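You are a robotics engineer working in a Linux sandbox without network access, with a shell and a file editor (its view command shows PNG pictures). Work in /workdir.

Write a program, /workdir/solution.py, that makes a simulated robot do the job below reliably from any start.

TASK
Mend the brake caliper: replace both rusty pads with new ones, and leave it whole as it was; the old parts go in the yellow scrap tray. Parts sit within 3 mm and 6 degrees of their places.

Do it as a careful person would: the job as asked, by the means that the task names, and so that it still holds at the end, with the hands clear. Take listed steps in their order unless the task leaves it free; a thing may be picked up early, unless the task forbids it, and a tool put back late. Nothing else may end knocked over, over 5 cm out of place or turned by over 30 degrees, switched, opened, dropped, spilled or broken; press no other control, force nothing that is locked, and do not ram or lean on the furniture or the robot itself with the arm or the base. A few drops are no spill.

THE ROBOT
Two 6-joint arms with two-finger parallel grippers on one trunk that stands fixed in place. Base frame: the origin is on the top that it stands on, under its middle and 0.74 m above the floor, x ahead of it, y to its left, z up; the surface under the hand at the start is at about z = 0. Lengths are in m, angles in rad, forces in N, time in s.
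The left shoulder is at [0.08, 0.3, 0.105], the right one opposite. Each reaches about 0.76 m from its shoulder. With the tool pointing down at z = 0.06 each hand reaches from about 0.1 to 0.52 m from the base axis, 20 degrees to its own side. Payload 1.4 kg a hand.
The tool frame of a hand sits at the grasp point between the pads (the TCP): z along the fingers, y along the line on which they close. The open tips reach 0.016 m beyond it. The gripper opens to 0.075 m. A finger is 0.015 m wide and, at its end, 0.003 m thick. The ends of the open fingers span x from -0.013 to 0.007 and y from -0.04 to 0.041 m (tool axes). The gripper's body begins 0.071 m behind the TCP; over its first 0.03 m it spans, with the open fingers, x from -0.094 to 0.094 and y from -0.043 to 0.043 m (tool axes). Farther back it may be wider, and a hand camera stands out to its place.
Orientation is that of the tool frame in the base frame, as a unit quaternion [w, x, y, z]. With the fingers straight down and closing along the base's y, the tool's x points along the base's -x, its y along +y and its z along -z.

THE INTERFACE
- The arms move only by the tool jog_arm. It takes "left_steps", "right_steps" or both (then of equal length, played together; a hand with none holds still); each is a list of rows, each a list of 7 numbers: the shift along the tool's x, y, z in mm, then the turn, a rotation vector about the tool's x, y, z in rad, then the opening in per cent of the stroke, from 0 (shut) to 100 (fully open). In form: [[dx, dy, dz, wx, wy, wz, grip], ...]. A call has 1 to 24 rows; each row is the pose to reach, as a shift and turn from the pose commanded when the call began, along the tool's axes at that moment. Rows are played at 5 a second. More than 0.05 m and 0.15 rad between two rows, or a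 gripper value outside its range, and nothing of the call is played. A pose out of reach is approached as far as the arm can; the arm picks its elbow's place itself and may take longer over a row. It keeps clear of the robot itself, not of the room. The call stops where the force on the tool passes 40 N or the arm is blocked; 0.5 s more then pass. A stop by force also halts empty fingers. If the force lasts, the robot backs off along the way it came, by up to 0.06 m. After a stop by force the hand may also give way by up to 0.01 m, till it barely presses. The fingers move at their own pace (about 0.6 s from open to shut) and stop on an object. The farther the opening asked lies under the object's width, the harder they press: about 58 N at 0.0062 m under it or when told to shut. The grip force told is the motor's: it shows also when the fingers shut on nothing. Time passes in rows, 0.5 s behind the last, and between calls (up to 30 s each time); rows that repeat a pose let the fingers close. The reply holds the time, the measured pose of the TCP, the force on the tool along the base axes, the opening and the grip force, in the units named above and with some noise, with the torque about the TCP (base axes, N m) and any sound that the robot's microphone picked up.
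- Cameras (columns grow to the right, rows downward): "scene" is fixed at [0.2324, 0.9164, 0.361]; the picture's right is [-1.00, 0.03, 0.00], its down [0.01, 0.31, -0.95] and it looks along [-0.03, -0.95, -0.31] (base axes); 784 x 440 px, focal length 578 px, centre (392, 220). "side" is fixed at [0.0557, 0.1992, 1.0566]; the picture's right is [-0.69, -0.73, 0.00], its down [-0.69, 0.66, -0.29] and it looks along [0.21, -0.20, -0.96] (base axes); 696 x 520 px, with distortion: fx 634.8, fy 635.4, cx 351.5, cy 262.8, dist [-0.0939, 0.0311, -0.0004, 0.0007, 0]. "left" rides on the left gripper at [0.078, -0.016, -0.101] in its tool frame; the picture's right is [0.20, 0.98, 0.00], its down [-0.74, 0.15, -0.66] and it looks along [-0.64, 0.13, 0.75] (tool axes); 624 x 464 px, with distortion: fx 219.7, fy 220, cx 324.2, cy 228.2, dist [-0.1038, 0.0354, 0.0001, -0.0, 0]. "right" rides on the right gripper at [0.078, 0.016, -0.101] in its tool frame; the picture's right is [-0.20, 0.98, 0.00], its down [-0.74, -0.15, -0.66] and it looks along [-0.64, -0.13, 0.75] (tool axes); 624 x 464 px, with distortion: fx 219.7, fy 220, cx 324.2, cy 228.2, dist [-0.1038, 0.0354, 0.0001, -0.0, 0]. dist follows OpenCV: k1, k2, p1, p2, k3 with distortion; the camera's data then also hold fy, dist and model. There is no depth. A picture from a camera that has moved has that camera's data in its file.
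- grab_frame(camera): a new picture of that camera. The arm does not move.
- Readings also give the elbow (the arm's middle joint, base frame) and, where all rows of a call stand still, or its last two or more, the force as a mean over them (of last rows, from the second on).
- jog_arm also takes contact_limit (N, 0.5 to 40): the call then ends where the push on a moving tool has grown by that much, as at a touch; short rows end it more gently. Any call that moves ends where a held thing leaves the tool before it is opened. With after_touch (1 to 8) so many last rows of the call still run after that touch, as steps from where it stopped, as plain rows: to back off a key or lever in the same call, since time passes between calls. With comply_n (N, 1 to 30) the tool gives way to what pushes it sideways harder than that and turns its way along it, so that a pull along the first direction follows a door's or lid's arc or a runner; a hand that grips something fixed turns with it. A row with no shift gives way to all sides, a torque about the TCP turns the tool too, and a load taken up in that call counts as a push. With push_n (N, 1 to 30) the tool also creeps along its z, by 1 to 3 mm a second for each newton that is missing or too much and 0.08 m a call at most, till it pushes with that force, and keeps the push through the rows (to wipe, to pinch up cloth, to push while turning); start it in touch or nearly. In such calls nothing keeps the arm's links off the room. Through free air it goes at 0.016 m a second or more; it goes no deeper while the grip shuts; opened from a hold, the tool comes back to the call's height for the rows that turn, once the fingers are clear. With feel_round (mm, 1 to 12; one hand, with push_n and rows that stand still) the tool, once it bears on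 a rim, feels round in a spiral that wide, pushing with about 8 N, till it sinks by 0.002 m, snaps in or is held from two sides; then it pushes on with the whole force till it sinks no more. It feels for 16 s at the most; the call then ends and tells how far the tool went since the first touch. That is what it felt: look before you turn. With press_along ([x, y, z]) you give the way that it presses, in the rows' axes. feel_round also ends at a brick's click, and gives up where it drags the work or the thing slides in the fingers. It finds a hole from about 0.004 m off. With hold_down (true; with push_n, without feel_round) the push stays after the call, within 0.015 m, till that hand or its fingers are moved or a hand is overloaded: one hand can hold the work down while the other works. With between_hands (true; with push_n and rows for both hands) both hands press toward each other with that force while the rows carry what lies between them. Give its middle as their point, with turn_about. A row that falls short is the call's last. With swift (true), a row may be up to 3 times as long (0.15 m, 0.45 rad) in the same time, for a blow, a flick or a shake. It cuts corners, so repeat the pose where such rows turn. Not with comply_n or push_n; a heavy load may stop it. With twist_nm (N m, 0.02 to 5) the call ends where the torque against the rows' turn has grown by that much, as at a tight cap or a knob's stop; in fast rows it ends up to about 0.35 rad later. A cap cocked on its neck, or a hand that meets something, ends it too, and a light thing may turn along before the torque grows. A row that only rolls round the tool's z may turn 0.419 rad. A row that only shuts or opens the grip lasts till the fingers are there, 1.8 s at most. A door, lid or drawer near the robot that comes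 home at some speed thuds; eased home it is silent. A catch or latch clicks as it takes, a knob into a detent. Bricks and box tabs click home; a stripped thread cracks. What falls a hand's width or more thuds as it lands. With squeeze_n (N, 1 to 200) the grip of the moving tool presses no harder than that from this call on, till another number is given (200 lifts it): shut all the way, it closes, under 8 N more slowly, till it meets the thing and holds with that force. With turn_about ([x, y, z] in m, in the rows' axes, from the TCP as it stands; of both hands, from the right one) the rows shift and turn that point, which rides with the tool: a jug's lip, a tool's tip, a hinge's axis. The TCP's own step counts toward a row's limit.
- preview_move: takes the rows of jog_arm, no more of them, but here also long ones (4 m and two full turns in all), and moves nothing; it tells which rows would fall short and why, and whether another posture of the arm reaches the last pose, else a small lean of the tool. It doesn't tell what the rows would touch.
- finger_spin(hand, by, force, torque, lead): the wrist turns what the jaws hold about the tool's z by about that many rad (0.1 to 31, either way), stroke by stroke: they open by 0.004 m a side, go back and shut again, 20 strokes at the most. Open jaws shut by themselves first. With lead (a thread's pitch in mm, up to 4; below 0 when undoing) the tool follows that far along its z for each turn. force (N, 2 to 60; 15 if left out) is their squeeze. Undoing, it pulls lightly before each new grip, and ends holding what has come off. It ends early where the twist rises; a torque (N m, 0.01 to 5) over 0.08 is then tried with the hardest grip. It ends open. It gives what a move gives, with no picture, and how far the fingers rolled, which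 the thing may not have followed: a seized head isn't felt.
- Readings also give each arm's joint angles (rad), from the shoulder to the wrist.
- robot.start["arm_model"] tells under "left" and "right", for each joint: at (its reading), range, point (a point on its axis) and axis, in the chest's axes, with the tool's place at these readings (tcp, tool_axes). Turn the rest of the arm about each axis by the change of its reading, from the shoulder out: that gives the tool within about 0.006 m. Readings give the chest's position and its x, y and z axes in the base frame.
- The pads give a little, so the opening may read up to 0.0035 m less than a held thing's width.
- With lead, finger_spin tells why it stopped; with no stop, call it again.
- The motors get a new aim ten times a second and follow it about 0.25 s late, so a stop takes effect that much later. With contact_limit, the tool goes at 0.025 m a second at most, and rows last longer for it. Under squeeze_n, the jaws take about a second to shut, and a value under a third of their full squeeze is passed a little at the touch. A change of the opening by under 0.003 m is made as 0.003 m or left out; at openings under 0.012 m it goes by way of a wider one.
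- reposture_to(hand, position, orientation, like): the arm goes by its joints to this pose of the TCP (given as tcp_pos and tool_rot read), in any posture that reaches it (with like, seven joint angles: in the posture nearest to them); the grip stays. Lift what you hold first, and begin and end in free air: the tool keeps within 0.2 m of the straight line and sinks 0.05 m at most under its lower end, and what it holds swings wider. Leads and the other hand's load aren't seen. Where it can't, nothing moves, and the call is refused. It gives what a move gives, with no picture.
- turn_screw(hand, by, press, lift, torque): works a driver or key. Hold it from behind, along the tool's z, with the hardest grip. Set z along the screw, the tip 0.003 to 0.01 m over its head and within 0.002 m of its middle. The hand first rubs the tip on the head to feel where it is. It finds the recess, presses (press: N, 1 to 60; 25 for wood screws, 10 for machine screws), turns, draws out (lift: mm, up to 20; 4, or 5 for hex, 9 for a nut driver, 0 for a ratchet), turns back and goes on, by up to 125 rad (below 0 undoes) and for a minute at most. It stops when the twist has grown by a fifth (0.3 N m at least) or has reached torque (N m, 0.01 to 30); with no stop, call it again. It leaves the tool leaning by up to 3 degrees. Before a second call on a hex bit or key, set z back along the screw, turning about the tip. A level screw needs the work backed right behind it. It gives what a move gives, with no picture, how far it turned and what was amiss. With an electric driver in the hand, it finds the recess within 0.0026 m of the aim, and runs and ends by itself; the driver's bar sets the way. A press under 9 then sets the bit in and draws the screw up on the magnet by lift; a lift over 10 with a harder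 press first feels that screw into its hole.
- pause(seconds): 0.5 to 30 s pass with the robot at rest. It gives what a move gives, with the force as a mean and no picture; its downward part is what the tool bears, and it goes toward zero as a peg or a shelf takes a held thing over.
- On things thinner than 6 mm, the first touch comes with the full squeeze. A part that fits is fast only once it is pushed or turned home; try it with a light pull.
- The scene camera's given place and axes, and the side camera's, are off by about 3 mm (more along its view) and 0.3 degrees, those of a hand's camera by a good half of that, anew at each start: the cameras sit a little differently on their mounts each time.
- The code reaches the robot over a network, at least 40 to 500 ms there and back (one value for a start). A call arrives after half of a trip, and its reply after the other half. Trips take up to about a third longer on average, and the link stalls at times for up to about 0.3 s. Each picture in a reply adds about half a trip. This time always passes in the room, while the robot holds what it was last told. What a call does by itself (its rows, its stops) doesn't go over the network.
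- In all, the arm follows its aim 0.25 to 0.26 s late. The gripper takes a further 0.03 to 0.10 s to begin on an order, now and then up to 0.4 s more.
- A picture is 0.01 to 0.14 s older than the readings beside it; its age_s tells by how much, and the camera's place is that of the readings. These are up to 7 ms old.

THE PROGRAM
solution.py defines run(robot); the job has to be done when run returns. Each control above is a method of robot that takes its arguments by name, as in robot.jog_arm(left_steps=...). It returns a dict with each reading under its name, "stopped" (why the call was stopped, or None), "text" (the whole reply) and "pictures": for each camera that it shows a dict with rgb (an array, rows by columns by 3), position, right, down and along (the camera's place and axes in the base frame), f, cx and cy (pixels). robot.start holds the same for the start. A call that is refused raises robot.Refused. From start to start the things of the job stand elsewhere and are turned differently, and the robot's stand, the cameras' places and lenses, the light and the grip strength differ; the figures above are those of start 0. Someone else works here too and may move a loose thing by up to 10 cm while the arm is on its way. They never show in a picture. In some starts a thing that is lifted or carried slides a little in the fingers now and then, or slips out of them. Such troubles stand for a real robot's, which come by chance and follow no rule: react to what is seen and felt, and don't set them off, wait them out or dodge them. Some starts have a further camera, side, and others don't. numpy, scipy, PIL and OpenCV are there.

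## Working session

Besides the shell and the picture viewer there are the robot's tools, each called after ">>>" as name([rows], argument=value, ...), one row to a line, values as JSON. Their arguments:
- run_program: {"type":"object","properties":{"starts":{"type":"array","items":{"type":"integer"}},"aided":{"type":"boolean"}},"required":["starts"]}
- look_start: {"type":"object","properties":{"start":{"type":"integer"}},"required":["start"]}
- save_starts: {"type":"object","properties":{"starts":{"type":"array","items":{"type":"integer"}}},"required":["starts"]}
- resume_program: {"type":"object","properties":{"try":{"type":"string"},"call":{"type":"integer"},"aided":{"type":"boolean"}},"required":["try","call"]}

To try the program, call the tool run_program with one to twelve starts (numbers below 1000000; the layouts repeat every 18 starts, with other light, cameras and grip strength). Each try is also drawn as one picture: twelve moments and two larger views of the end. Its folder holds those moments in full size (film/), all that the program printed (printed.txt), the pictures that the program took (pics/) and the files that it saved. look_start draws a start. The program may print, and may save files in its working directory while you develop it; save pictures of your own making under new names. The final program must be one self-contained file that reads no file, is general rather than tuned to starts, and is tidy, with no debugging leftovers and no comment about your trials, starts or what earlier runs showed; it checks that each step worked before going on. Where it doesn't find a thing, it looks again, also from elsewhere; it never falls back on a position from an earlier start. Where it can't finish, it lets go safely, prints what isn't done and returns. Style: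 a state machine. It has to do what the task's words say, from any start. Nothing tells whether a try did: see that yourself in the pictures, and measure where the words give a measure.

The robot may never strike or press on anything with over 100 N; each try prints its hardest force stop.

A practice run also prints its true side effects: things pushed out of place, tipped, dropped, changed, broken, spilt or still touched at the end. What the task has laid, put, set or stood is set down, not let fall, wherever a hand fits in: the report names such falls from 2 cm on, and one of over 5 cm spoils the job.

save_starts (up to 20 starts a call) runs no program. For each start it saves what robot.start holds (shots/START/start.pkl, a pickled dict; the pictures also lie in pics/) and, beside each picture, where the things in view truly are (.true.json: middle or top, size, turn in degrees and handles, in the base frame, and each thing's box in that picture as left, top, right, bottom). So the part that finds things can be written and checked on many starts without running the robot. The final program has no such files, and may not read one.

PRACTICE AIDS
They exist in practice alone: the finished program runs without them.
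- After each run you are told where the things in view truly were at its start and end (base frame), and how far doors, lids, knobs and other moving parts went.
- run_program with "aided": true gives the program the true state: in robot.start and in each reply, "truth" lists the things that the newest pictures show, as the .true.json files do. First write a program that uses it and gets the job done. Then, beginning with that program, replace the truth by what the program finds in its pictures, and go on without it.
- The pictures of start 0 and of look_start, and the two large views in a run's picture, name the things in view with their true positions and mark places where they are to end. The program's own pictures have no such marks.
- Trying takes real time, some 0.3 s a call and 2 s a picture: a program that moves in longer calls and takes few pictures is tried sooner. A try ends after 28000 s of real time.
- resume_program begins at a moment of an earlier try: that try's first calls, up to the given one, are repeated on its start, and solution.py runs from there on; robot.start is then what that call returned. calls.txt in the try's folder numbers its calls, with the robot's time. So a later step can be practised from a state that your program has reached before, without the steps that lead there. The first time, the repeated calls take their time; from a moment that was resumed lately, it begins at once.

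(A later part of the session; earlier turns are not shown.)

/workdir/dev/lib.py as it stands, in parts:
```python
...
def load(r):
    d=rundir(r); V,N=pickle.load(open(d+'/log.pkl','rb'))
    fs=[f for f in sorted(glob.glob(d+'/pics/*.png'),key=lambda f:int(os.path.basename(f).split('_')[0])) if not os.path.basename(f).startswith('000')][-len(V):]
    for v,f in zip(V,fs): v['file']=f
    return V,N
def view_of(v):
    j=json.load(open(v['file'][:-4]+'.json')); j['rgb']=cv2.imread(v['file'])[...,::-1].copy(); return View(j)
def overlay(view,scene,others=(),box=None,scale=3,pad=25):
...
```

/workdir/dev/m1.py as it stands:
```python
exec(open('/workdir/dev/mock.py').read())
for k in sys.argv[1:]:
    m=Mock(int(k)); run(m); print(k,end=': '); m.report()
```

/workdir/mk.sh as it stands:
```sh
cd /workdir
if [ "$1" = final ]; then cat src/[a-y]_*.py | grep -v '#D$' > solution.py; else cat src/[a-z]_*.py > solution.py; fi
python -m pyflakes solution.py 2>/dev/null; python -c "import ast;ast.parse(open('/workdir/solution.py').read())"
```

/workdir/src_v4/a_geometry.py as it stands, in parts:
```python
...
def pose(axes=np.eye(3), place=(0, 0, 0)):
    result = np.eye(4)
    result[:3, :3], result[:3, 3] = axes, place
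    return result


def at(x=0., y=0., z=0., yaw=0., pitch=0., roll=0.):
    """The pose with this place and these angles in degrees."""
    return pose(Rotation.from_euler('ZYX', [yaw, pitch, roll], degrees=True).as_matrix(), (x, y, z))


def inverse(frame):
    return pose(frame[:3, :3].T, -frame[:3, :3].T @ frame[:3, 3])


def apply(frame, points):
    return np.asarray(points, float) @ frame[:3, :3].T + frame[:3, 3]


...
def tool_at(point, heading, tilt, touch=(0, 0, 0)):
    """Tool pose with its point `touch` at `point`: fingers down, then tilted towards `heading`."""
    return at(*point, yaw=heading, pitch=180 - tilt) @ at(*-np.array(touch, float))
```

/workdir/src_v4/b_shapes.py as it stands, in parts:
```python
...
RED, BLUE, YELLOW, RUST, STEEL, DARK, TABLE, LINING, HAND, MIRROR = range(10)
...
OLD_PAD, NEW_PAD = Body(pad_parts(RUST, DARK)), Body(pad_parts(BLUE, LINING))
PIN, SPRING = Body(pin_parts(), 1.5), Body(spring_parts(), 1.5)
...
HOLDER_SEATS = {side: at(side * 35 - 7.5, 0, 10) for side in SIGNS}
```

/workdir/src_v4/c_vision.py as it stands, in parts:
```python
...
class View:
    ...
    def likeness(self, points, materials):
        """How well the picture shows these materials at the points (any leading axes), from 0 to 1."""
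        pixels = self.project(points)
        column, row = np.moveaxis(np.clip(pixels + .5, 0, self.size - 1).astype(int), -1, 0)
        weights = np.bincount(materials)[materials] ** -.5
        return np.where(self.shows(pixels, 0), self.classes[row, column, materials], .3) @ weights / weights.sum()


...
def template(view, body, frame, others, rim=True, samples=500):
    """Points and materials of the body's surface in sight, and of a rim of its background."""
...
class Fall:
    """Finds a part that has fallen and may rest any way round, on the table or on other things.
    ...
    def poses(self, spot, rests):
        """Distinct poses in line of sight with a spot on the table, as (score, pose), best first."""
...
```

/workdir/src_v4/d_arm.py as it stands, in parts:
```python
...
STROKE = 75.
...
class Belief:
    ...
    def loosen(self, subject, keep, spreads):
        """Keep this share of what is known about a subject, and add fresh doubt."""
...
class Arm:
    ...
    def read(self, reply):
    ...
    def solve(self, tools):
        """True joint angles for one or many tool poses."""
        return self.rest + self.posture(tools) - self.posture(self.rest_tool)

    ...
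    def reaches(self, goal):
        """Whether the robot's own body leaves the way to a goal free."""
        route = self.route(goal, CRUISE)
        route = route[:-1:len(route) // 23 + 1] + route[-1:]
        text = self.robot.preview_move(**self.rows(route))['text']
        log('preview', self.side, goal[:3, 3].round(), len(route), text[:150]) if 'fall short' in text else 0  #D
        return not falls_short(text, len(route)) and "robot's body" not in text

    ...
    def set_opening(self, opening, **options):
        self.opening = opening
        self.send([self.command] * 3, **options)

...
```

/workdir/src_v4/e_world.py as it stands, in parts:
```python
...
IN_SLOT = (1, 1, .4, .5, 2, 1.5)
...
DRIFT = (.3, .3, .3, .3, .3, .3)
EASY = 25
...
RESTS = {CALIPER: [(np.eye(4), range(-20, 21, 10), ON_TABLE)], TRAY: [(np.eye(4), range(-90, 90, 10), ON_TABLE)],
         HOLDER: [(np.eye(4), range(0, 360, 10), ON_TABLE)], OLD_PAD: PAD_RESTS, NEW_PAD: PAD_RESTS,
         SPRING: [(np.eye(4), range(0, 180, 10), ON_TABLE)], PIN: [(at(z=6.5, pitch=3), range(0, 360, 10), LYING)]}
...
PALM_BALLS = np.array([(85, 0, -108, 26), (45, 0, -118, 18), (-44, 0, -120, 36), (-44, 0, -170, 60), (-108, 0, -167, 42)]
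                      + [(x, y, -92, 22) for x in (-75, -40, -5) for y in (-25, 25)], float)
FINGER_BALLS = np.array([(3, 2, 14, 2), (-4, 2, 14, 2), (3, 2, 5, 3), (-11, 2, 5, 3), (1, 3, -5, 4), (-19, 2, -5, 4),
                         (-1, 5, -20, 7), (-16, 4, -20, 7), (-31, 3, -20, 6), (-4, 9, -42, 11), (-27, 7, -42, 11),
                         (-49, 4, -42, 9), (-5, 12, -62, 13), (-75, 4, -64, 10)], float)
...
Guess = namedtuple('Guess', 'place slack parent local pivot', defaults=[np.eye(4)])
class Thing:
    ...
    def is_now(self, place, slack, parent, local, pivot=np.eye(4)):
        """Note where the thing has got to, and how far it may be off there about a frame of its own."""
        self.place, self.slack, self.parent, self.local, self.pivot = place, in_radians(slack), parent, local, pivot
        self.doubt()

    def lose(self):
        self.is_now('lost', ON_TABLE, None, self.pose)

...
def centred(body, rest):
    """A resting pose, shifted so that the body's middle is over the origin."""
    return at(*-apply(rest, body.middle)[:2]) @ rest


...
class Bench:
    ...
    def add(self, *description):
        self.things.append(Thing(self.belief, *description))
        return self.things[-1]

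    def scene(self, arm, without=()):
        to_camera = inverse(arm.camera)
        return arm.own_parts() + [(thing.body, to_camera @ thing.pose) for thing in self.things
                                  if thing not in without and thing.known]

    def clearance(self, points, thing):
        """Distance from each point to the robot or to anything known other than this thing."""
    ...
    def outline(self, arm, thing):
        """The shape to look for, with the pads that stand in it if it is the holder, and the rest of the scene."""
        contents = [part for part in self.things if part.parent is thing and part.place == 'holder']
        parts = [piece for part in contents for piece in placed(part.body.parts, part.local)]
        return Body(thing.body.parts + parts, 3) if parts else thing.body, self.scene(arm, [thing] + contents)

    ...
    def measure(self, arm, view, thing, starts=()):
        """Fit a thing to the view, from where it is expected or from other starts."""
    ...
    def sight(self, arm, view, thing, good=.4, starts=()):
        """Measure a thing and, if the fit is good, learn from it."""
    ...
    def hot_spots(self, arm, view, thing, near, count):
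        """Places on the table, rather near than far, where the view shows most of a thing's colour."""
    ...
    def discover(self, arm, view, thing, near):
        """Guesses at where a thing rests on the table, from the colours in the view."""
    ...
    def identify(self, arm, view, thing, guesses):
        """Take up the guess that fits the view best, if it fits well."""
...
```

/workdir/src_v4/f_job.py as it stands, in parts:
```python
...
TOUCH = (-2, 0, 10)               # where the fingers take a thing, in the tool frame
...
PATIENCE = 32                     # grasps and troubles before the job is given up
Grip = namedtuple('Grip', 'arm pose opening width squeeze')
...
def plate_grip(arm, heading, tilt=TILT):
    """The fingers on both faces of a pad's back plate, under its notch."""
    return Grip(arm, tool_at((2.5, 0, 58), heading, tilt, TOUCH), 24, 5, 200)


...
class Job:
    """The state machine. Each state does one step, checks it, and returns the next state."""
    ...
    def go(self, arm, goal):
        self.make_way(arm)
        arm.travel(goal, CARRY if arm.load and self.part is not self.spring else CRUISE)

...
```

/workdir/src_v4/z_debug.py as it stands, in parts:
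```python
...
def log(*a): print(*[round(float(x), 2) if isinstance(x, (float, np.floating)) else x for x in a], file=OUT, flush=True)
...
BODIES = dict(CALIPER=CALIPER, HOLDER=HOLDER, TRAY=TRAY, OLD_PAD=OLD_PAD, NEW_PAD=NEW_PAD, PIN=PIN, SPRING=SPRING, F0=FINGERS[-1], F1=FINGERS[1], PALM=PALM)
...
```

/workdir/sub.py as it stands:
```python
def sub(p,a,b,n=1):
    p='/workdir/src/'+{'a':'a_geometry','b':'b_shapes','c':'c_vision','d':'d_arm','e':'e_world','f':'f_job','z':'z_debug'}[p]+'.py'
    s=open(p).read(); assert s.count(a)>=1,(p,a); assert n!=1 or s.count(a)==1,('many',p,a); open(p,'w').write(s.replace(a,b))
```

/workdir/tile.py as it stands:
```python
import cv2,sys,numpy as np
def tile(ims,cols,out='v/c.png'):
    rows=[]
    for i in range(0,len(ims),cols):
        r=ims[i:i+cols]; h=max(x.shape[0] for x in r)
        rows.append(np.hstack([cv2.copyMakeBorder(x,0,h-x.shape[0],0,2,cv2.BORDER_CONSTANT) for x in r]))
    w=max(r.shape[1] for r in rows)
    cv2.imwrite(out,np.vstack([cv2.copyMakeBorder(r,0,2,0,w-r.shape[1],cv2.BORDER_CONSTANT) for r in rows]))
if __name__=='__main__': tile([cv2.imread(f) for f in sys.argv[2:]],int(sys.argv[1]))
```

```bash
cd /workdir && cat sub.py && cat > /tmp/p5.py <<'E'
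import sys; sys.path.insert(0,'/workdir')
from sub import sub
sub('e','''    def ease(self, thing, grip, frames, wanted=True):
        """How freely a grip takes the thing at each of these poses, up to EASY; below 0 it cannot.

        It is the least of the joints' margins in degrees and of the gaps round the hand in millimetres,
        where a gap counts for more the nearer it is to the fingertips.
        """
''','''    def gaps(self, thing, tools, opening):
        """The least gap round the hand at each of these poses; it counts for more the nearer it is to the tips."""
        fingers = FINGER_BALLS + (0, opening / 2, 0, 0)
        balls = np.vstack([PALM_BALLS, fingers, fingers * (1, -1, 1, 1)])
        centres = (np.einsum('nij,bj->nbi', tools[:, :3, :3], balls[:, :3]) + tools[:, None, :3, 3]).reshape(-1, 3)
        gaps = np.minimum(self.clearance(centres, thing), centres[:, 2]).reshape(-1, len(balls)) - balls[:, 3]
        return (gaps * np.maximum(120 / (35 - balls[:, 2]), 1)).min(1)

    def ease(self, thing, grip, frames, wanted=True):
        """How freely a grip takes the thing at each of these poses, up to EASY; below 0 it cannot.

        It is the least of the joints' margins in degrees and of the gaps round the hand in millimetres.
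        """
''')
sub('e','''        fingers = FINGER_BALLS + (0, grip.opening / 2, 0, 0)
        balls = np.vstack([PALM_BALLS, fingers, fingers * (1, -1, 1, 1)])
        reached = ease > 0
        centres = (np.einsum('nij,bj->nbi', tools[reached, :3, :3], balls[:, :3]) + tools[reached, None, :3, 3])
        centres = centres.reshape(-1, 3)
        gaps = np.minimum(self.clearance(centres, thing), centres[:, 2]).reshape(-1, len(balls)) - balls[:, 3]
        ease[reached] = np.minimum(ease[reached], (gaps * np.maximum(120 / (35 - balls[:, 2]), 1)).min(1))
        return ease
''','''        ease[ease > 0] = np.minimum(ease[ease > 0], self.gaps(thing, tools[ease > 0], grip.opening))
        return ease
''')
sub('f','''        ease = np.min([self.bench.ease(pad, self.grip._replace(pose=inverse(pad.local) @ at(z=-back)),
                                       tray.pose @ options[:, 0]) for back in (0, 35)], axis=0)
''','''        held, frames = self.grip._replace(pose=inverse(pad.local)), tray.pose @ options[:, 0]
        ease = np.minimum(self.bench.ease(pad, held, frames),
                          self.bench.gaps(pad, frames @ held.pose @ at(z=-35), held.opening))
''')
sub('f','itertools.product((-15, 0, 15), (30, 45)','itertools.product((-20, 0, 20), (30, 45)')
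E
python /tmp/p5.py && sh mk.sh && (timeout 500 python dev/m1.py 9 > /tmp/a.txt 2>&1 & timeout 500 python dev/m1.py 4 > /tmp/b.txt 2>&1; wait; cat /tmp/a.txt /tmp/b.txt)
```

```text
def sub(p,a,b,n=1):
    p='/workdir/src/'+{'a':'a_geometry','b':'b_shapes','c':'c_vision','d':'d_arm','e':'e_world','f':'f_job','z':'z_debug'}[p]+'.py'
    s=open(p).read(); assert s.count(a)>=1,(p,a); assert n!=1 or s.count(a)==1,('many',p,a); open(p,'w').write(s.replace(a,b))
Both pads are replaced, and the caliper is whole again.
9: spring 0.1 0; pin-1 0.0 0; old-1 [ 17. -51.  12.]; new-1 0.2 0; pin1 0.0 0; old1 [17. 52. 12.]; new1 0.3 0; 270 calls 73 pics 412 /tmp/mock_6816.txt
Both pads are replaced, and the caliper is whole again.
4: spring 0.1 0; pin-1 0.0 0; old-1 [ 18. -52.  12.]; new-1 0.1 0; pin1 0.0 0; old1 [20. 46. 12.]; new1 0.3 0; 250 calls 68 pics 383 /tmp/mock_6817.txt
```

```bash
cd /workdir && cat > /tmp/p6.py <<'E'
import sys; sys.path.insert(0,'/workdir')
from sub import sub
sub('e','''LYING = (15, 15, 3, 4, 4, 12)
''','''LYING = (15, 15, 3, 4, 4, 12)
LEANING = (10, 10, 4, 5, 5, 8)
''')
sub('e','''        """Guesses at where a thing rests on the table, from the colours in the view."""
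''','''        """Guesses at where a thing rests on the table or leans on something, from the colours in the view."""
''')
sub('e','''        found = []
        for (x, y), (rest, yaws, slack) in itertools.product(self.hot_spots(arm, view, thing, near, 4), RESTS[thing.body]):
''','''        spots, found = self.hot_spots(arm, view, thing, near, 4), []
        for (x, y), (rest, yaws, slack) in itertools.product(spots, RESTS[thing.body]):
''')
sub('e','''        return [guess for score, guess in found[:5] if score > .45]
''','''        guesses = [guess for score, guess in found[:5] if score > .45]
        if thing.body in (OLD_PAD, NEW_PAD, SPRING) and spots:
            fall = Fall(view, arm.camera, whole, others)
            rests = [centred(whole, rest) for rest, _, _ in RESTS[whole]]
            guesses += [Guess('table', LEANING, None, frame, inverse(frame) @ at(*apply(frame, whole.middle)))
                        for spot in spots[:2] for score, frame in fall.poses(spot, rests)[:5] if score > 0]
        return guesses
''')
sub('e','''        """Take up the guess that fits the view best, if it fits well."""
        qualities = []
        for guess in guesses:
            thing.is_now(*guess)
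            result = self.measure(arm, view, thing)[0]
            qualities.append(result.quality * min(result.count / 90, 1) * thing.known)
        log('identify', np.array(qualities))  #D
        if max(qualities, default=0) > .55:
            thing.is_now(*guesses[np.argmax(qualities)])
            if self.sight(arm, view, thing):
                return True
''','''        """Take up the guess whose edges and colours fit the view best, if they fit well."""
        merits = []
        for guess in guesses:
            thing.is_now(*guess)
            result, body, _, _ = self.measure(arm, view, thing)
            pattern = template(view, body, result.pose, self.outline(arm, thing)[1], rim=False)
            colours = view.likeness(*pattern) if pattern else 0
            edges = result.quality * min(result.count / 90, 1) * thing.known
            log(f'   guess {guess[0]} {guess[1] is LEANING} q{result.quality:.2f} n{result.count} l{colours:.2f}', apply(arm.camera @ result.pose, body.middle).round(), (arm.camera @ result.pose)[2, :3])  #D
            merits.append((edges > .55 and colours > .4) * edges * colours ** .5 * (.9 if guess[1] is LEANING else 1))
        if max(merits, default=0) > 0:
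            thing.is_now(*guesses[np.argmax(merits)])
            if self.sight(arm, view, thing):
                return True
''')
E
python /tmp/p6.py && sh mk.sh && ls runs && grep -l "== look_for" runs/*/out.txt | while read f; do echo $f; grep -A7 "== look_for" $f | grep -E "^  #|found|look_for" | cut -c1-130 | head -12; done
```

```text
002_start0
003_start0
004_start13
004_start3
004_start4
004_start9
005_start0
006_start0
007_start0
008_start0
009_start0
010_start0
011_start0
012_start1
012_start4
012_start8
013_start1
013_start2
013_start4
013_start8
014_start1
014_start2
014_start4
014_start8
015_start2
016_start8
017_start1
017_start2
017_start3
017_start4
017_start5
017_start6
018_start10
018_start11
018_start12
018_start13
018_start2
018_start6
018_start7
018_start9
019_start9
020_start10
020_start14
020_start15
020_start16
020_start17
020_start9
021_start17
022_start9
runs/014_start2/out.txt
== look_for new pad -1 214.5
  #32 n64 caliper q0.12 n96 l0.60 [2.6 -0.9 -0.6 -0.1 -0.1 -0.4] BAD
  #32 n65 caliper q0.40 n335 l0.80 [10.4 8.1 4.3 0.3 -0.6 5.0] BAD
  #32 n66 holder q0.57 n194 l0.91 [0.9 -0.3 0.3 0.0 -0.2 -2.5] 
found holder table [413.6 -258.0 -0.0 -0.0 -0.0 7.7] [([33, -211, 13], -84.0, 0)]
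== look_for new pad -1 226.7
  #34 n70 caliper q0.11 n175 l0.65 [4.3 4.6 0.4 0.0 -0.1 -0.9] BAD
  #34 n71 caliper q0.51 n508 l0.78 [9.6 8.6 5.7 0.7 -0.7 4.5] 
  #34 n72 holder q0.49 n229 l0.54 [1.2 -1.3 0.2 -0.1 -0.1 -0.3] BAD
  #34 n73 holder q0.52 n242 l0.54 [1.2 -1.7 0.1 -0.0 -0.0 -0.7] 
  #34 n74 new pad q0.51 n74 l0.99 [-3.1 3.4 -0.0 -0.0 0.0 -5.0] BAD
== look_for new pad -1 246.4
runs/014_start4/out.txt
== look_for old pad -1 117.7
  #21 n35 caliper q0.80 n1013 l0.87 [-0.1 -0.3 -0.0 -0.0 -0.0 -0.1] 
  #21 n36 holder q0.91 n221 l0.80 [-0.4 0.9 -1.0 0.1 0.1 0.0] 
  #21 n37 old pad q0.78 n132 l0.73 [-0.2 -0.4 -0.0 0.0 0.1 0.2] 
found old pad seated [234.3 101.4 30.2 -0.1 0.2 0.8] [([-14, -1, 63], -90.0, 0), ([14, 0, 63], 90.0, 0)]
runs/017_start2/out.txt
== look_for spring 0 518.8
  #69 n116 caliper q0.69 n834 l0.78 [-3.6 5.1 0.7 0.5 0.1 0.3] BAD
  #69 n117 caliper q0.69 n838 l0.81 [-3.6 5.2 0.7 0.6 0.1 0.3] 
  #69 n118 holder q0.92 n215 l0.92 [0.9 1.1 -0.2 0.1 -0.0 -0.2] 
  #70 n119 caliper q0.78 n949 l0.82 [-1.0 3.6 0.1 0.5 0.0 -0.0] 
  #70 n120 holder q0.94 n454 l0.86 [1.5 -0.0 -0.4 0.0 0.1 -0.0] 
== look_for spring 0 552.7
  #73 n130 caliper q0.67 n838 l0.83 [-0.1 2.6 0.4 0.3 -0.1 0.2] BAD
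  #73 n131 caliper q0.68 n847 l0.83 [-0.1 2.7 0.4 0.3 -0.1 0.2] 
  #73 n132 holder q0.91 n244 l0.92 [-0.2 -0.1 -0.3 0.1 0.1 -0.4] 
  #74 n133 caliper q0.79 n950 l0.82 [0.3 2.6 0.6 0.3 -0.2 0.1] 
  #74 n134 holder q0.96 n453 l0.85 [0.7 -0.2 -0.3 0.1 0.1 0.0] 
runs/017_start3/out.txt
== look_for new pad -1 250.7
  #42 n67 caliper q0.68 n780 l0.77 [-1.0 -2.1 -3.9 -0.4 0.3 -0.0] BAD
  #42 n68 caliper q0.69 n790 l0.77 [-1.0 -2.1 -4.0 -0.4 0.3 -0.0] 
  #42 n69 holder q0.88 n541 l0.53 [-0.7 -0.2 -0.8 0.1 0.1 -0.0] 
  #42 n70 new pad q0.85 n201 l0.90 [1.3 0.9 0.1 -0.4 0.1 0.5] 
found new pad table [181.8 -140.2 0.1 -0.3 0.4 75.5] [([-130, -82, 33], -15.0, 0), ([89, -250, 43], -79.0, 0)]
== look_for new pad 1 333.8
  #54 n89 holder q0.73 n407 l0.54 [-0.4 0.5 0.1 0.0 0.0 -0.1] 
  #54 n90 caliper q0.76 n228 l0.87 [0.2 -0.0 0.1 0.0 -0.0 -0.0] 
  #54 n91 new pad q0.90 n169 l0.95 [-0.1 0.4 -0.2 -0.0 -0.4 0.1] 
found new pad holder [396.4 -301.7 9.9 -0.1 -0.2 11.6] [([-14, 0, 63], -90.0, 0), ([88, -249, 43], -78.0, 0)]
runs/017_start5/out.txt
== look_for pin -1 477.6
  #72 n132 caliper q0.84 n861 l0.84 [-0.5 -1.2 -0.1 -0.0 0.0 -0.1] 
  #72 n133 tray q0.92 n55 l0.90 [-0.5 1.5 0.3 0.1 0.0 -0.0] 
  #72 n134 holder q0.80 n343 l0.75 [8.3 -4.0 0.2 -0.0 -0.0 -1.0] 
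  #72 n135 pin q0.60 n120 l0.73 [-1.0 0.3 -0.2 -0.0 -0.6 -0.5] 
found pin ajar [309.8 73.1 87.6 -0.2 -0.4 -1.8] [([-8, 24, 87], -90.0, 90), ([-8, -24, 87], -90.0, 90)]
runs/017_start6/out.txt
== look_for new pad 1 311.7
  #50 n89 holder q0.73 n201 l0.79 [2.6 -2.4 0.6 -0.2 -0.3 -0.1] 
  #50 n90 caliper q0.77 n892 l0.80 [0.4 3.7 -0.4 -0.1 -0.2 1.4] 
  #50 n91 new pad q0.75 n283 l0.87 [0.1 -0.2 0.0 0.5 -0.3 -0.4] 
found new pad table [373.9 -87.6 0.1 0.6 0.4 -120.4] [([-14, 0, 63], -90.0, 0), ([13, -195, 33], 149.0, 0)]
== look_for spring 0 390.2
  #63 n109 caliper q0.83 n768 l0.80 [1.6 -0.8 1.0 -0.1 -0.2 0.1] 
  #63 n110 tray q0.75 n145 l0.96 [0.6 -1.0 0.1 0.0 -0.1 -0.1] 
  #63 n111 spring q0.85 n391 l0.84 [-0.0 1.0 0.1 -0.0 0.0 0.8] 
found spring table [131.0 161.0 0.0 -0.0 -0.0 130.8] [([-225, 62, 6], 40.0, 0)]
== look_for spring 0 428.8
  #71 n123 caliper q0.77 n878 l0.84 [0.3 0.8 -0.1 0.1 -0.1 0.1] 
runs/018_start10/out.txt
== look_for new pad 1 321.3
  #51 n93 holder q0.98 n131 l0.56 [-0.4 0.4 0.2 0.0 0.0 0.1] 
  #51 n94 caliper q0.75 n831 l0.83 [-2.1 -0.3 0.0 0.0 0.1 0.1] 
  #51 n95 new pad q0.74 n167 l0.33 [-0.5 0.8 -1.6 1.5 -0.1 -1.1] 
found new pad table [300.0 -62.8 13.5 -56.2 75.1 58.1] [([-14, 1, 63], -90.0, 0), ([48, -125, 14], 168.0, 81)]
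== look_for new pad 1 327.9
  #52 n96 holder q0.95 n146 l0.69 [-0.2 0.1 0.0 0.0 0.0 0.1] 
  #52 n97 caliper q0.73 n814 l0.83 [-0.7 0.3 0.2 0.0 -0.0 0.1] BAD
  #52 n98 caliper q0.73 n810 l0.83 [-0.7 0.3 0.2 -0.0 -0.0 0.1] 
  #52 n99 new pad q0.73 n167 l0.34 [-0.3 0.9 -1.5 1.8 0.0 -1.6] 
found new pad table [300.0 -62.5 13.6 -55.6 75.2 57.9] [([-14, 1, 63], -90.0, 0), ([48, -125, 14], 168.0, 81)]
== look_for new pad 1 335.0
runs/018_start9/out.txt
== look_for pin -1 197.5
  #28 n45 caliper q0.81 n925 l0.90 [-0.6 -0.5 -0.3 -0.0 0.1 0.2] 
  #28 n46 pin q0.73 n157 l0.61 [1.1 -0.1 0.3 -0.0 0.4 0.2] 
found pin ajar [197.9 26.8 87.8 0.0 0.5 0.7] [([-8, 24, 87], -90.0, 90), ([-8, -24, 87], -91.0, 89)]
runs/020_start14/out.txt
== look_for new pad 1 314.4
  #57 n101 holder q0.69 n369 l0.65 [1.7 3.6 1.3 0.1 -0.1 -0.1] BAD
  #57 n102 holder q0.59 n267 l0.64 [-1.7 2.8 0.1 0.2 0.2 0.2] 
  #57 n103 caliper q0.77 n725 l0.82 [-1.0 1.6 0.9 0.1 -0.0 0.3] 
  #58 n104 holder q0.69 n390 l0.69 [3.2 -0.6 0.2 -0.0 0.0 -0.1] 
== look_for new pad 1 380.6
  #65 n120 holder q0.67 n377 l0.67 [0.0 -0.4 0.4 0.0 -0.0 -0.2] BAD
  #65 n121 holder q0.66 n378 l0.66 [0.1 -0.4 0.2 -0.0 -0.0 -0.1] 
  #65 n122 caliper q0.78 n847 l0.84 [-0.0 0.1 0.2 0.0 -0.0 -0.0] 
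  #66 n123 holder q0.70 n351 l0.67 [1.1 1.7 -0.6 -0.1 0.1 0.2] BAD
  #66 n124 holder q0.73 n362 l0.64 [0.2 1.4 0.4 0.1 -0.0 0.1] 
== look_for new pad 1 477.0
runs/020_start15/out.txt
== look_for spring 0 364.7
  #61 n121 caliper q0.76 n768 l0.86 [1.7 -1.3 1.7 -0.2 -0.2 0.2] 
  #61 n122 spring q0.86 n253 l0.96 [-0.0 1.7 0.1 -0.0 -0.0 -5.0] 
found spring table [196.0 89.8 0.0 -0.0 -0.0 -5.0] [([-159, -63, 6], -95.0, 0)]
runs/020_start17/out.txt
== look_for old pad 1 165.6
  #28 n50 caliper q0.81 n934 l0.82 [-0.3 -0.7 0.2 -0.1 -0.0 0.1] 
  #28 n51 tray q0.85 n32 l-1.00 [3.8 -0.6 0.0 -0.0 -0.0 -0.7] 
  #28 n52 holder q0.94 n741 l0.80 [0.1 -0.9 -0.1 -0.0 0.1 0.0] 
  #28 n53 old pad q0.78 n131 l0.65 [0.3 0.9 -0.1 -0.1 -0.1 0.1] 
found old pad seated [327.5 -2.7 30.0 -0.0 0.2 179.3] [([-30, 204, 12], -14.0, 90), ([14, 1, 63], 90.0, 0)]
== look_for new pad 1 366.3
  #66 n117 holder q0.84 n482 l0.91 [1.6 5.7 1.1 -0.0 -0.0 -0.2] 
  #66 n118 caliper q0.76 n601 l0.83 [-1.7 4.2 1.6 0.4 0.1 0.1] 
  #66 n119 new pad q0.71 n219 l0.39 [-4.3 1.4 0.1 -0.1 -0.2 -7.2] 
found new pad table [127.5 -74.7 0.1 -85.2 -57.5 -85.4] [([-14, 1, 63], -90.0, 0), ([-165, -44, 8], 159.0, 90)]
== look_for new pad 1 380.1
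runs/020_start9/out.txt
== look_for pin -1 319.5
  #35 n77 caliper q0.78 n894 l0.88 [-0.1 -2.0 1.1 -0.3 -0.1 -0.1] 
  #35 n78 tray q0.77 n34 l-1.00 [-3.6 -0.6 -0.0 0.0 0.0 0.7] BAD
  #35 n79 tray q0.66 n46 l-1.00 [-0.2 0.0 -0.0 0.0 0.0 0.1] 
  #35 n80 pin q0.62 n106 l0.53 [2.1 0.0 0.1 -0.0 0.2 0.1] 
```

```bash
cd /workdir && cat > dev/w4.py <<'E'
exec(open('/workdir/dev/lib.py').read())
import time
class R: start=pickle.load(open('/workdir/shots/0/start.pkl','rb'))
def trial(run,k,what,near,truth):
    V,N=load(run); v=view_of(V[k]); v.number=k; job=Job(R); arm=getattr(job,V[k]['side'])
    ns=[n for n in N if n['view']==k and n['name'] in('caliper','holder','tray')]; n=ns[-1]
    arm.mount=V[k]['mount']; arm.width=V[k]['width']; arm.reading=n['camera']@inverse(arm.mount); arm.joints=arm.solve(arm.reading)
    for s in (arm.lasting,arm.play): arm.belief.loosen(s,0,np.full(6,.002))
    job.bench.things=[]
    for b,T in [(b,T) for b,T in n['others'] if b and b not in('F0','F1','PALM')]+[(n['body'],n['pose'])]:
        job.bench.add(b,BODIES[b],0,'table',DRIFT,None,n['camera']@T)
    thing=job.bench.add(what,BODIES[what],{'NEW_PAD':BLUE,'SPRING':STEEL,'OLD_PAD':RUST}[what])
    print('---',run,k,truth); t=time.time()
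    ok=job.bench.identify(arm,v,thing,job.bench.discover(arm,v,thing,near))
    F=thing.pose; print('=>',ok,round(time.time()-t,1),thing.slack[2],apply(F,thing.body.middle).round(),'tilt',round(np.degrees(np.arccos(F[2,2].clip(-1,1)))),F[2,0].round(2),'y',round(np.degrees(np.arctan2(F[1,1],F[0,1]))))
    if ok: return overlay(v,[(thing.body,inverse(arm.camera)@F)],job.bench.scene(arm,[thing]))
if __name__=='__main__':
    cases=[('020_start14',k,'NEW_PAD',(279,-154),'lean 66') for k in (57,58,60,61)]+[('020_start17',k,'NEW_PAD',(155,-24),'flat up') for k in (66,67)]
    cases+=[('018_start10',51,'NEW_PAD',(300,-40),'81'),('017_start6',50,'NEW_PAD',(370,-80),'standing'),('017_start3',42,'NEW_PAD',(180,-140),'standing'),('017_start6',63,'SPRING',(131,161),'upright'),('020_start15',61,'SPRING',(196,90),'upright')]
    ims=[trial(*c) for c in cases]
    tile([i for i in ims if i is not None],4)
E
python dev/w4.py 2>&1 | grep -v "^discover" | awk '/guess/{ if ($4+0>=0 && substr($4,2)+0<0.55) next } {print}' | cut -c1-140
```

```text
--- 020_start14 57 lean 66
   guess table True q0.73 n138 l0.85 [ 264. -152.   30.] [-0.98 -0.19 -0.01]
   guess table True q0.92 n260 l0.84 [ 272. -149.   21.] [-0.86  0.02  0.5 ]
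   guess table True q0.67 n146 l0.82 [ 264. -153.   30.] [-0.72 -0.2   0.67]
   guess table True q0.67 n161 l0.80 [ 263. -153.   35.] [-0.5   0.2   0.84]
   guess table True q0.70 n148 l0.80 [ 269. -150.   24.] [-0.92  0.02 -0.38]
   guess table True q0.64 n138 l0.88 [ 266. -152.   27.] [-0.96 -0.27 -0.01]
   guess table True q0.66 n141 l0.82 [ 266. -151.   31.] [-0.54  0.05  0.84]
   guess table True q0.89 n290 l0.85 [ 271. -150.   23.] [-0.85 -0.11  0.51]
   guess table True q0.65 n140 l0.82 [ 268. -151.   25.] [-0.95  0.01 -0.32]
   guess table True q0.66 n154 l0.79 [ 263. -153.   32.] [-0.99  0.15  0.08]
  #57 n0 NEW_PAD q0.92 n260 l0.84 [2.3 2.8 -4.1 2.0 -2.9 -3.1] 
=> True 5.4 4.0 [ 272. -149.   21.] tilt 60 -0.86 y 108
--- 020_start14 58 lean 66
   guess table True q0.70 n132 l0.63 [ 265. -155.   30.] [-0.99 -0.16  0.03]
   guess table True q0.57 n189 l0.58 [ 263. -155.   31.] [-0.65 -0.36 -0.67]
   guess table True q0.65 n152 l0.52 [ 262. -156.   33.] [-0.99  0.11  0.01]
   guess table True q0.77 n187 l0.58 [ 270. -153.   22.] [-0.92  0.01 -0.4 ]
   guess table True q0.91 n297 l0.57 [ 271. -152.   20.] [-0.9   0.01  0.43]
   guess table True q0.61 n113 l0.61 [ 264. -157.   32.] [-0.98 -0.14  0.12]
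   guess table True q0.73 n153 l0.58 [ 271. -152.   21.] [-0.87  0.04 -0.49]
   guess table True q0.67 n125 l0.55 [ 265. -155.   29.] [-0.99  0.16 -0.03]
   guess table True q0.93 n303 l0.57 [ 272. -152.   20.] [-0.9  -0.01  0.44]
  #58 n1 NEW_PAD q0.94 n304 l0.57 [0.6 0.9 -2.6 2.1 -4.8 1.4] 
=> True 5.7 4.0 [ 272. -152.   20.] tilt 64 -0.9 y 106
--- 020_start14 60 lean 66
   guess table True q0.56 n116 l0.83 [ 266. -152.   30.] [-0.65 -0.21  0.73]
   guess table True q0.63 n142 l0.87 [ 268. -151.   24.] [-0.95 -0.26 -0.18]
   guess table True q0.60 n197 l0.82 [ 267. -150.   26.] [-0.84 -0.4   0.38]
   guess table True q0.57 n95 l0.84 [ 272. -153.   21.] [-0.77  0.18 -0.62]
   guess table True q0.79 n259 l0.81 [ 268. -152.   24.] [-0.95  0.27  0.16]
   guess table True q0.90 n191 l0.87 [ 271. -152.   21.] [-0.89 -0.07  0.46]
   guess table True q0.69 n226 l0.83 [ 267. -151.   28.] [-0.76 -0.47  0.44]
   guess table True q0.65 n157 l0.89 [ 266. -151.   26.] [-0.97 -0.2  -0.12]
   guess table True q0.77 n183 l0.84 [ 272. -152.   20.] [-0.89  0.08 -0.45]
  #60 n2 NEW_PAD q0.90 n191 l0.87 [1.5 -0.8 -2.0 1.0 2.9 1.0] 
=> True 5.5 4.0 [ 271. -152.   21.] tilt 63 -0.89 y 105
--- 020_start14 61 lean 66
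   guess table True q0.71 n153 l0.89 [ 271. -150.   20.] [-0.95  0.02  0.31]
   guess table True q0.73 n165 l0.84 [ 271. -152.   21.] [-0.93 -0.03  0.38]
   guess table True q0.55 n125 l0.81 [ 271. -152.   24.] [-0.82  0.58 -0.04]
  #61 n3 NEW_PAD q0.70 n151 l0.89 [-0.9 1.5 -0.9 -1.9 -1.0 -1.2] 
=> True 5.4 4.0 [ 271. -150.   20.] tilt 72 -0.95 y 107
--- 020_start17 66 flat up
   guess table False q0.72 n247 l0.54 [139. -40.   8.] [1.   0.   0.01]
   guess table False q0.70 n238 l0.54 [139. -40.   8.] [1.   0.   0.01]
   guess table True q0.66 n284 l0.55 [138. -44.  13.] [1.   0.08 0.01]
  #66 n4 NEW_PAD q0.71 n247 l0.54 [-4.5 1.3 0.5 0.5 -0.2 -7.0] 
=> True 6.6 3.0 [139. -40.   8.] tilt 89 1.0 y -22
--- 020_start17 67 flat up
   guess table False q0.69 n233 l0.53 [140. -44.   8.] [ 1. -0.  0.]
   guess table False q0.72 n244 l0.53 [140. -44.   8.] [1. 0. 0.]
  #67 n5 NEW_PAD q0.72 n244 l0.53 [3.6 -1.8 0.6 0.0 -0.1 7.3] 
=> True 6.3 3.0 [140. -44.   8.] tilt 90 1.0 y -23
--- 018_start10 51 81
   guess table False q0.61 n214 l0.68 [311. -29.   8.] [1.   0.02 0.  ]
   guess table False q0.66 n215 l0.63 [311. -30.   9.] [ 1.    0.02 -0.01]
   guess table False q0.70 n186 l0.32 [308. -31.   7.] [-1.    0.02  0.03]
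   guess table True q0.75 n246 l0.67 [307. -34.  16.] [1.   0.01 0.08]
  #51 n6 NEW_PAD q0.75 n242 l0.68 [-1.1 2.4 -2.1 3.7 1.5 -3.3] 
=> True 6.4 4.0 [307. -34.  16.] tilt 85 1.0 y -16
--- 017_start6 50 standing
   guess table False q0.75 n304 l0.80 [370. -93.  33.] [-0.01  0.    1.  ]
   guess table False q0.75 n305 l0.80 [370. -93.  33.] [-0.01  0.    1.  ]
   guess table False q0.66 n177 l0.73 [369. -95.  33.] [-0. -0.  1.]
   guess table False q0.65 n173 l0.73 [369. -95.  33.] [-0. -0.  1.]
   guess table False q0.76 n307 l0.80 [370. -93.  33.] [-0.01 -0.    1.  ]
   guess table True q0.78 n309 l0.79 [371. -93.  33.] [-0.02  0.    1.  ]
   guess table True q0.77 n304 l0.80 [370. -93.  33.] [-0.02  0.01  1.  ]
   guess table True q0.64 n126 l0.77 [387. -79.  25.] [-0.73  0.64 -0.24]
  #50 n7 NEW_PAD q0.77 n306 l0.81 [-7.9 3.2 -0.1 0.5 -0.3 0.4] 
=> True 6.2 0.3 [371. -93.  33.] tilt 1 -0.01 y -30
--- 017_start3 42 standing
   guess table False q0.74 n206 l0.79 [ 183. -133.   33.] [-0. -0.  1.]
   guess table False q0.75 n209 l0.79 [ 183. -133.   33.] [-0. -0.  1.]
   guess table False q0.57 n94 l0.88 [ 421. -302.   33.] [-0. -0.  1.]
   guess table False q0.69 n195 l0.82 [ 184. -132.   33.] [-0.01 -0.    1.  ]
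   guess table False q0.63 n122 l0.87 [ 424. -299.   33.] [0. 0. 1.]
   guess table True q0.75 n209 l0.81 [ 182. -134.   34.] [-0.  0.  1.]
   guess table True q0.65 n89 l0.70 [ 191. -125.   21.] [-0.86 -0.5   0.09]
   guess table True q0.55 n117 l0.74 [ 194. -120.   13.] [-0.92 -0.13 -0.38]
   guess table True q0.59 n111 l0.73 [ 189. -129.   23.] [-0.9   0.11  0.41]
   guess table True q0.55 n90 l0.73 [ 190. -129.   24.] [-0.83 -0.52  0.18]
  #42 n8 NEW_PAD q0.75 n209 l0.79 [-1.1 -0.4 0.2 -0.2 0.0 -0.4] 
=> True 5.8 0.3 [ 183. -133.   33.] tilt 0 -0.0 y 165
--- 017_start6 63 upright
   guess table False q0.89 n307 l0.73 [131. 161.   7.] [-0. -0.  1.]
   guess table False q0.89 n306 l0.73 [131. 161.   7.] [-0. -0.  1.]
   guess table False q0.88 n304 l0.73 [131. 161.   7.] [-0. -0.  1.]
   guess table False q0.89 n307 l0.73 [131. 161.   7.] [-0. -0.  1.]
   guess table False q0.89 n306 l0.73 [131. 161.   7.] [-0. -0.  1.]
   guess table True q0.88 n301 l0.73 [131. 162.   9.] [-0.01 -0.04  1.  ]
   guess table True q0.89 n307 l0.75 [131. 161.   7.] [0.02 0.01 1.  ]
   guess table True q0.90 n309 l0.74 [131. 161.   7.] [-0.01 -0.01  1.  ]
   guess table True q0.88 n305 l0.74 [131. 161.   8.] [-0.02 -0.    1.  ]
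  #63 n9 SPRING q0.89 n306 l0.73 [0.1 0.9 0.0 -0.0 -0.0 0.8] 
=> True 3.4 0.2 [131. 161.   7.] tilt 0 -0.0 y -139
--- 020_start15 61 upright
   guess table False q0.85 n250 l0.95 [198.  88.   7.] [ 0. -0.  1.]
   guess table False q0.85 n250 l0.95 [198.  88.   7.] [-0.  0.  1.]
   guess table False q0.86 n252 l0.95 [198.  88.   7.] [ 0. -0.  1.]
   guess table False q0.85 n253 l0.95 [198.  88.   7.] [-0.  0.  1.]
   guess table False q0.85 n252 l0.95 [198.  88.   7.] [-0.  0.  1.]
   guess table True q0.76 n229 l0.90 [198.  88.   9.] [-0.09  0.06  0.99]
   guess table True q0.86 n253 l0.95 [197.  89.   8.] [ 0.03 -0.01  1.  ]
   guess table True q0.56 n145 l0.94 [194.  98.  20.] [-0.24 -0.41  0.88]
   guess table True q0.75 n229 l0.90 [198.  88.   9.] [-0.1   0.05  0.99]
   guess table True q0.87 n256 l0.94 [197.  89.   8.] [ 0.04 -0.01  1.  ]
   guess table True q0.55 n140 l0.96 [195.  96.  19.] [-0.1  -0.37  0.92]
  #61 n10 SPRING q0.84 n248 l0.95 [0.9 0.9 0.2 -0.0 -0.0 -4.9] 
=> True 3.5 0.2 [198.  88.   7.] tilt 0 0.0 y 85
```

```bash
cd /workdir && cat > /tmp/p7.py <<'E'
import sys; sys.path.insert(0,'/workdir')
from sub import sub
sub('f','''def takes(grip, frames):
    """Whether a grip is meant for a part in these poses: side grips are for lying pads, the others for the rest."""
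''','''def end_grip(arm, from_back, heading):
    """The fingers square to a pad, on the top and the foot of its plate or of its lining."""
    face = at(3, 0, 31.5, pitch=-90) if from_back else at(14, 0, 21, pitch=90)
    return Grip(arm, face @ tool_at((0, 0, 0), heading, 0, TOUCH), STROKE, 63 if from_back else 42, 200)


def takes(grip, frames):
    """Whether a grip is meant for a part in these poses: the wide ones are for lying pads, the others for the rest."""
''')
sub('f','''        final = [plate_grip(self.left, 90 * self.side)]
''','''        every += [end_grip(*how) for how in itertools.product(self.arms, (True, False), (-90, 90))]
        final = [plate_grip(self.left, 90 * self.side)]
''')
E
python /tmp/p7.py && cat > src/y_test.py <<'E'


class DropJob(Job):
    """practice harness: drop the new pad again and again"""
    drops = 0
    def survey(self):
        Job0.survey(self)
        self.rng = np.random.default_rng(int(abs(self.holder.pose[0, 3] * 1000)))
        return self.choose
    def steps(self):
        return [({-1 if self.drops % 2 else 1: self.new_pads[1]}, 'seated', self.seat_pad)]
    def seats(self, thing):
        return [('holder', IN_SLOT, self.holder, HOLDER_SEATS[1])] if thing.body is NEW_PAD else []
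    def seat_pad(self):
        arm, pad, r = self.grip.arm, self.part, self.rng
        log('##### RECOVERED', self.drops, 'patience', self.patience)
        self.drops += 1
        if self.drops > 6:
            self.patience = 0
            return self.unload
        self.patience = PATIENCE
        for _ in range(200):
            p = np.array([r.uniform(150, 380), r.uniform(-200, 200), 15])
            gap = self.bench.clearance(p[None], pad)[0]
            F = at(p[0], p[1], r.uniform(60, 100), yaw=r.uniform(0, 360), pitch=r.uniform(-35, 35))
            if 20 < gap < 90 and self.bench.ease(pad, self.grip, F[None])[0] > 8 and self.reaches(arm, F @ inverse(pad.local)):
                break
        self.go(arm, F @ inverse(pad.local))
        arm.load = None
        arm.set_opening(40)
        pad.lose()
        log('##### DROP at', F[:3, 3].round())
        return self.regroup
Job0, Job = Job, DropJob
E
sh mk.sh && python - <<'E'
exec(open('/workdir/dev/lib.py').read())
for fb in (True,False):
    for h in (-90,90):
        g=end_grip(None,fb,h); print(fb,h,g.pose[:3].round(2).tolist(),apply(g.pose,[(0,0,16)]))
E
```

```text
True -90 [[0.0, 0.0, 1.0, -7.0], [1.0, 0.0, -0.0, 2.0], [-0.0, 1.0, -0.0, 31.5]] [[ 9.   2.  31.5]]
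True 90 [[0.0, -0.0, 1.0, -7.0], [-1.0, 0.0, 0.0, -2.0], [-0.0, -1.0, -0.0, 31.5]] [[ 9.  -2.  31.5]]
False -90 [[-0.0, 0.0, -1.0, 24.0], [1.0, 0.0, -0.0, 2.0], [0.0, -1.0, -0.0, 21.0]] [[ 8.  2. 21.]]
False 90 [[-0.0, -0.0, -1.0, 24.0], [-1.0, 0.0, 0.0, -2.0], [0.0, 1.0, -0.0, 21.0]] [[ 8. -2. 21.]]
```

>>> run_program(starts=[0,5], aided=true)

```text
start 0: the program ran to its end; ended at 700 s after 665 calls; force stops 0; side effects: bp pad1 is still touched; picture: runs/023_start0/film.png
truly, at the start (base frame, m): new blue pad middle [0.15, -0.057, 0.043], turned -126.0 degrees; new blue pad middle [0.207, -0.098, 0.043], turned -126.0 degrees; pad spring middle [0.31, 0.05, 0.087], turned -90.0 degrees; pad pin middle [0.302, 0.074, 0.087], turned -90.0 degrees; pad pin middle [0.302, 0.026, 0.087], turned -90.0 degrees; rusty pad middle [0.296, 0.05, 0.063], turned -90.0 degrees; rusty pad middle [0.324, 0.05, 0.063], turned 90.0 degrees; scrap top [0.27, 0.305, 0.004], turned -90.0 degrees; yellow scrap tray middle [0.27, 0.305, 0.014], turned -90.0 degrees; brake fluid bottle middle [0.63, -0.37, 0.088], turned -90.0 degrees; copper grease can middle [0.62, -0.47, 0.108], turned -105.0 degrees; leaflet middle [0.531, 0.02, 0.133], turned -105.0 degrees; pad holder middle [0.178, -0.078, 0.013], turned -126.0 degrees; brake pad box middle [0.62, 0.54, 0.038], turned -86.0 degrees
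truly, at the end (base frame, m): new blue pad middle [0.15, -0.057, 0.043], turned -126.0 degrees; new blue pad middle [0.14, 0.073, 0.033], turned 74.0 degrees; pad spring middle [0.31, 0.05, 0.087], turned -90.0 degrees; pad pin middle [0.302, 0.074, 0.087], turned -89.0 degrees; pad pin middle [0.302, 0.026, 0.087], turned -90.0 degrees; rusty pad middle [0.296, 0.05, 0.063], turned -90.0 degrees; rusty pad middle [0.324, 0.05, 0.063], turned 90.0 degrees; scrap top [0.27, 0.305, 0.004], turned -90.0 degrees; pad holder middle [0.178, -0.078, 0.013], turned -126.0 degrees; yellow scrap tray middle [0.27, 0.305, 0.014], turned -90.0 degrees; leaflet middle [0.538, 0.019, 0.133], turned -104.0 degrees; copper grease can middle [0.62, -0.47, 0.108], turned -105.0 degrees
Trouble: there is no room for the new pad.
Trouble: there is no room for the new pad.
Trouble: there is no room for the new pad.
Trouble: there is no room for the new pad.
Trouble: there is no room for the new pad.
Trouble: there is no room for the new pad.
Trouble: there is no room for the new pad.
Trouble: there is no room for the new pad.
Trouble: there is no room for the new pad.
Trouble: there is no room for the new pad.
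Trouble: there is no room for the new pad.
Trouble: there is no room for the new pad.
Trouble: there is no room for the new pad.
Trouble: there is no room for the new pad.
Trouble: there is no room for the new pad.
Trouble: there is no room for the new pad.
Trouble: there is no room for the new pad.
Trouble: there is no room for the new pad.
Trouble: there is no room for the new pad.
Trouble: there is no room for the new pad.
Trouble: there is no room for the new pad.
Trouble: there is no room for the new pad.
Trouble: there is no room for the new pad.
Trouble: there is no room for the new pad.
Trouble: there is no room for the new pad.
Trouble: there is no room for the new pad.
Trouble: there is no room for the new pad.
Trouble: there is no room for the new pad.
Trouble: there is no room for the new pad.
Trouble: there is no room for the new pad.
Trouble: there is no room for the new pad.
Trouble: there is no room for the new pad.
Trouble: there is no room for the new pad.
Trouble: there is no room for the new pad.
Trouble: there is no room for the new pad.
Trouble: there is no room for the new pad.
Not done, as these are not in their places: new pad.

start 5: the program ran to its end; ended at 1085 s after 666 calls; force stops 0; side effects: none; picture: runs/023_start5/film.png
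truly, at the start (base frame, m): new blue pad middle [0.293, -0.136, 0.043], turned -93.0 degrees; new blue pad middle [0.363, -0.14, 0.043], turned -93.0 degrees; pad spring middle [0.36, 0.1, 0.087], turned -90.0 degrees; pad pin middle [0.352, 0.124, 0.087], turned -90.0 degrees; pad pin middle [0.352, 0.076, 0.087], turned -90.0 degrees; rusty pad middle [0.346, 0.1, 0.063], turned -90.0 degrees; rusty pad middle [0.374, 0.1, 0.063], turned 90.0 degrees; scrap top [0.32, 0.355, 0.004], turned -90.0 degrees; yellow scrap tray middle [0.32, 0.355, 0.014], turned -90.0 degrees; pad holder middle [0.328, -0.138, 0.013], turned -93.0 degrees; leaflet middle [0.572, 0.16, 0.133], turned -73.0 degrees; brake fluid bottle middle [0.68, -0.32, 0.088], turned -90.0 degrees; copper grease can middle [0.67, -0.42, 0.108], turned -105.0 degrees; brake pad box middle [0.67, 0.59, 0.038], turned -86.0 degrees; engine oil bottle middle [0.67, -0.65, 0.112], turned -82.0 degrees
truly, at the end (base frame, m): new blue pad middle [0.294, -0.136, 0.043], turned -94.0 degrees; new blue pad middle [0.174, 0.073, 0.033], turned 151.0 degrees; pad spring middle [0.36, 0.1, 0.087], turned -90.0 degrees; pad pin middle [0.352, 0.124, 0.087], turned -90.0 degrees; pad pin middle [0.352, 0.076, 0.087], turned -89.0 degrees; rusty pad middle [0.346, 0.1, 0.063], turned -90.0 degrees; rusty pad middle [0.374, 0.1, 0.063], turned 90.0 degrees; scrap top [0.32, 0.355, 0.004], turned -90.0 degrees; yellow scrap tray middle [0.32, 0.355, 0.014], turned -90.0 degrees; pad holder middle [0.329, -0.138, 0.013], turned -94.0 degrees
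Trouble: the new pad is not where it was.
Trouble: the new pad is not where it was.
Trouble: the new pad is not where it was.
Trouble: the new pad is not where it was.
Trouble: the new pad is not where it was.
Trouble: the new pad is not where it was.
Trouble: something slipped out of the right hand.
Trouble: the new pad is not where it was.
Trouble: something slipped out of the left hand.
Trouble: there is no way to take the new pad.
Not done, as these are not in their places: new pad.
```

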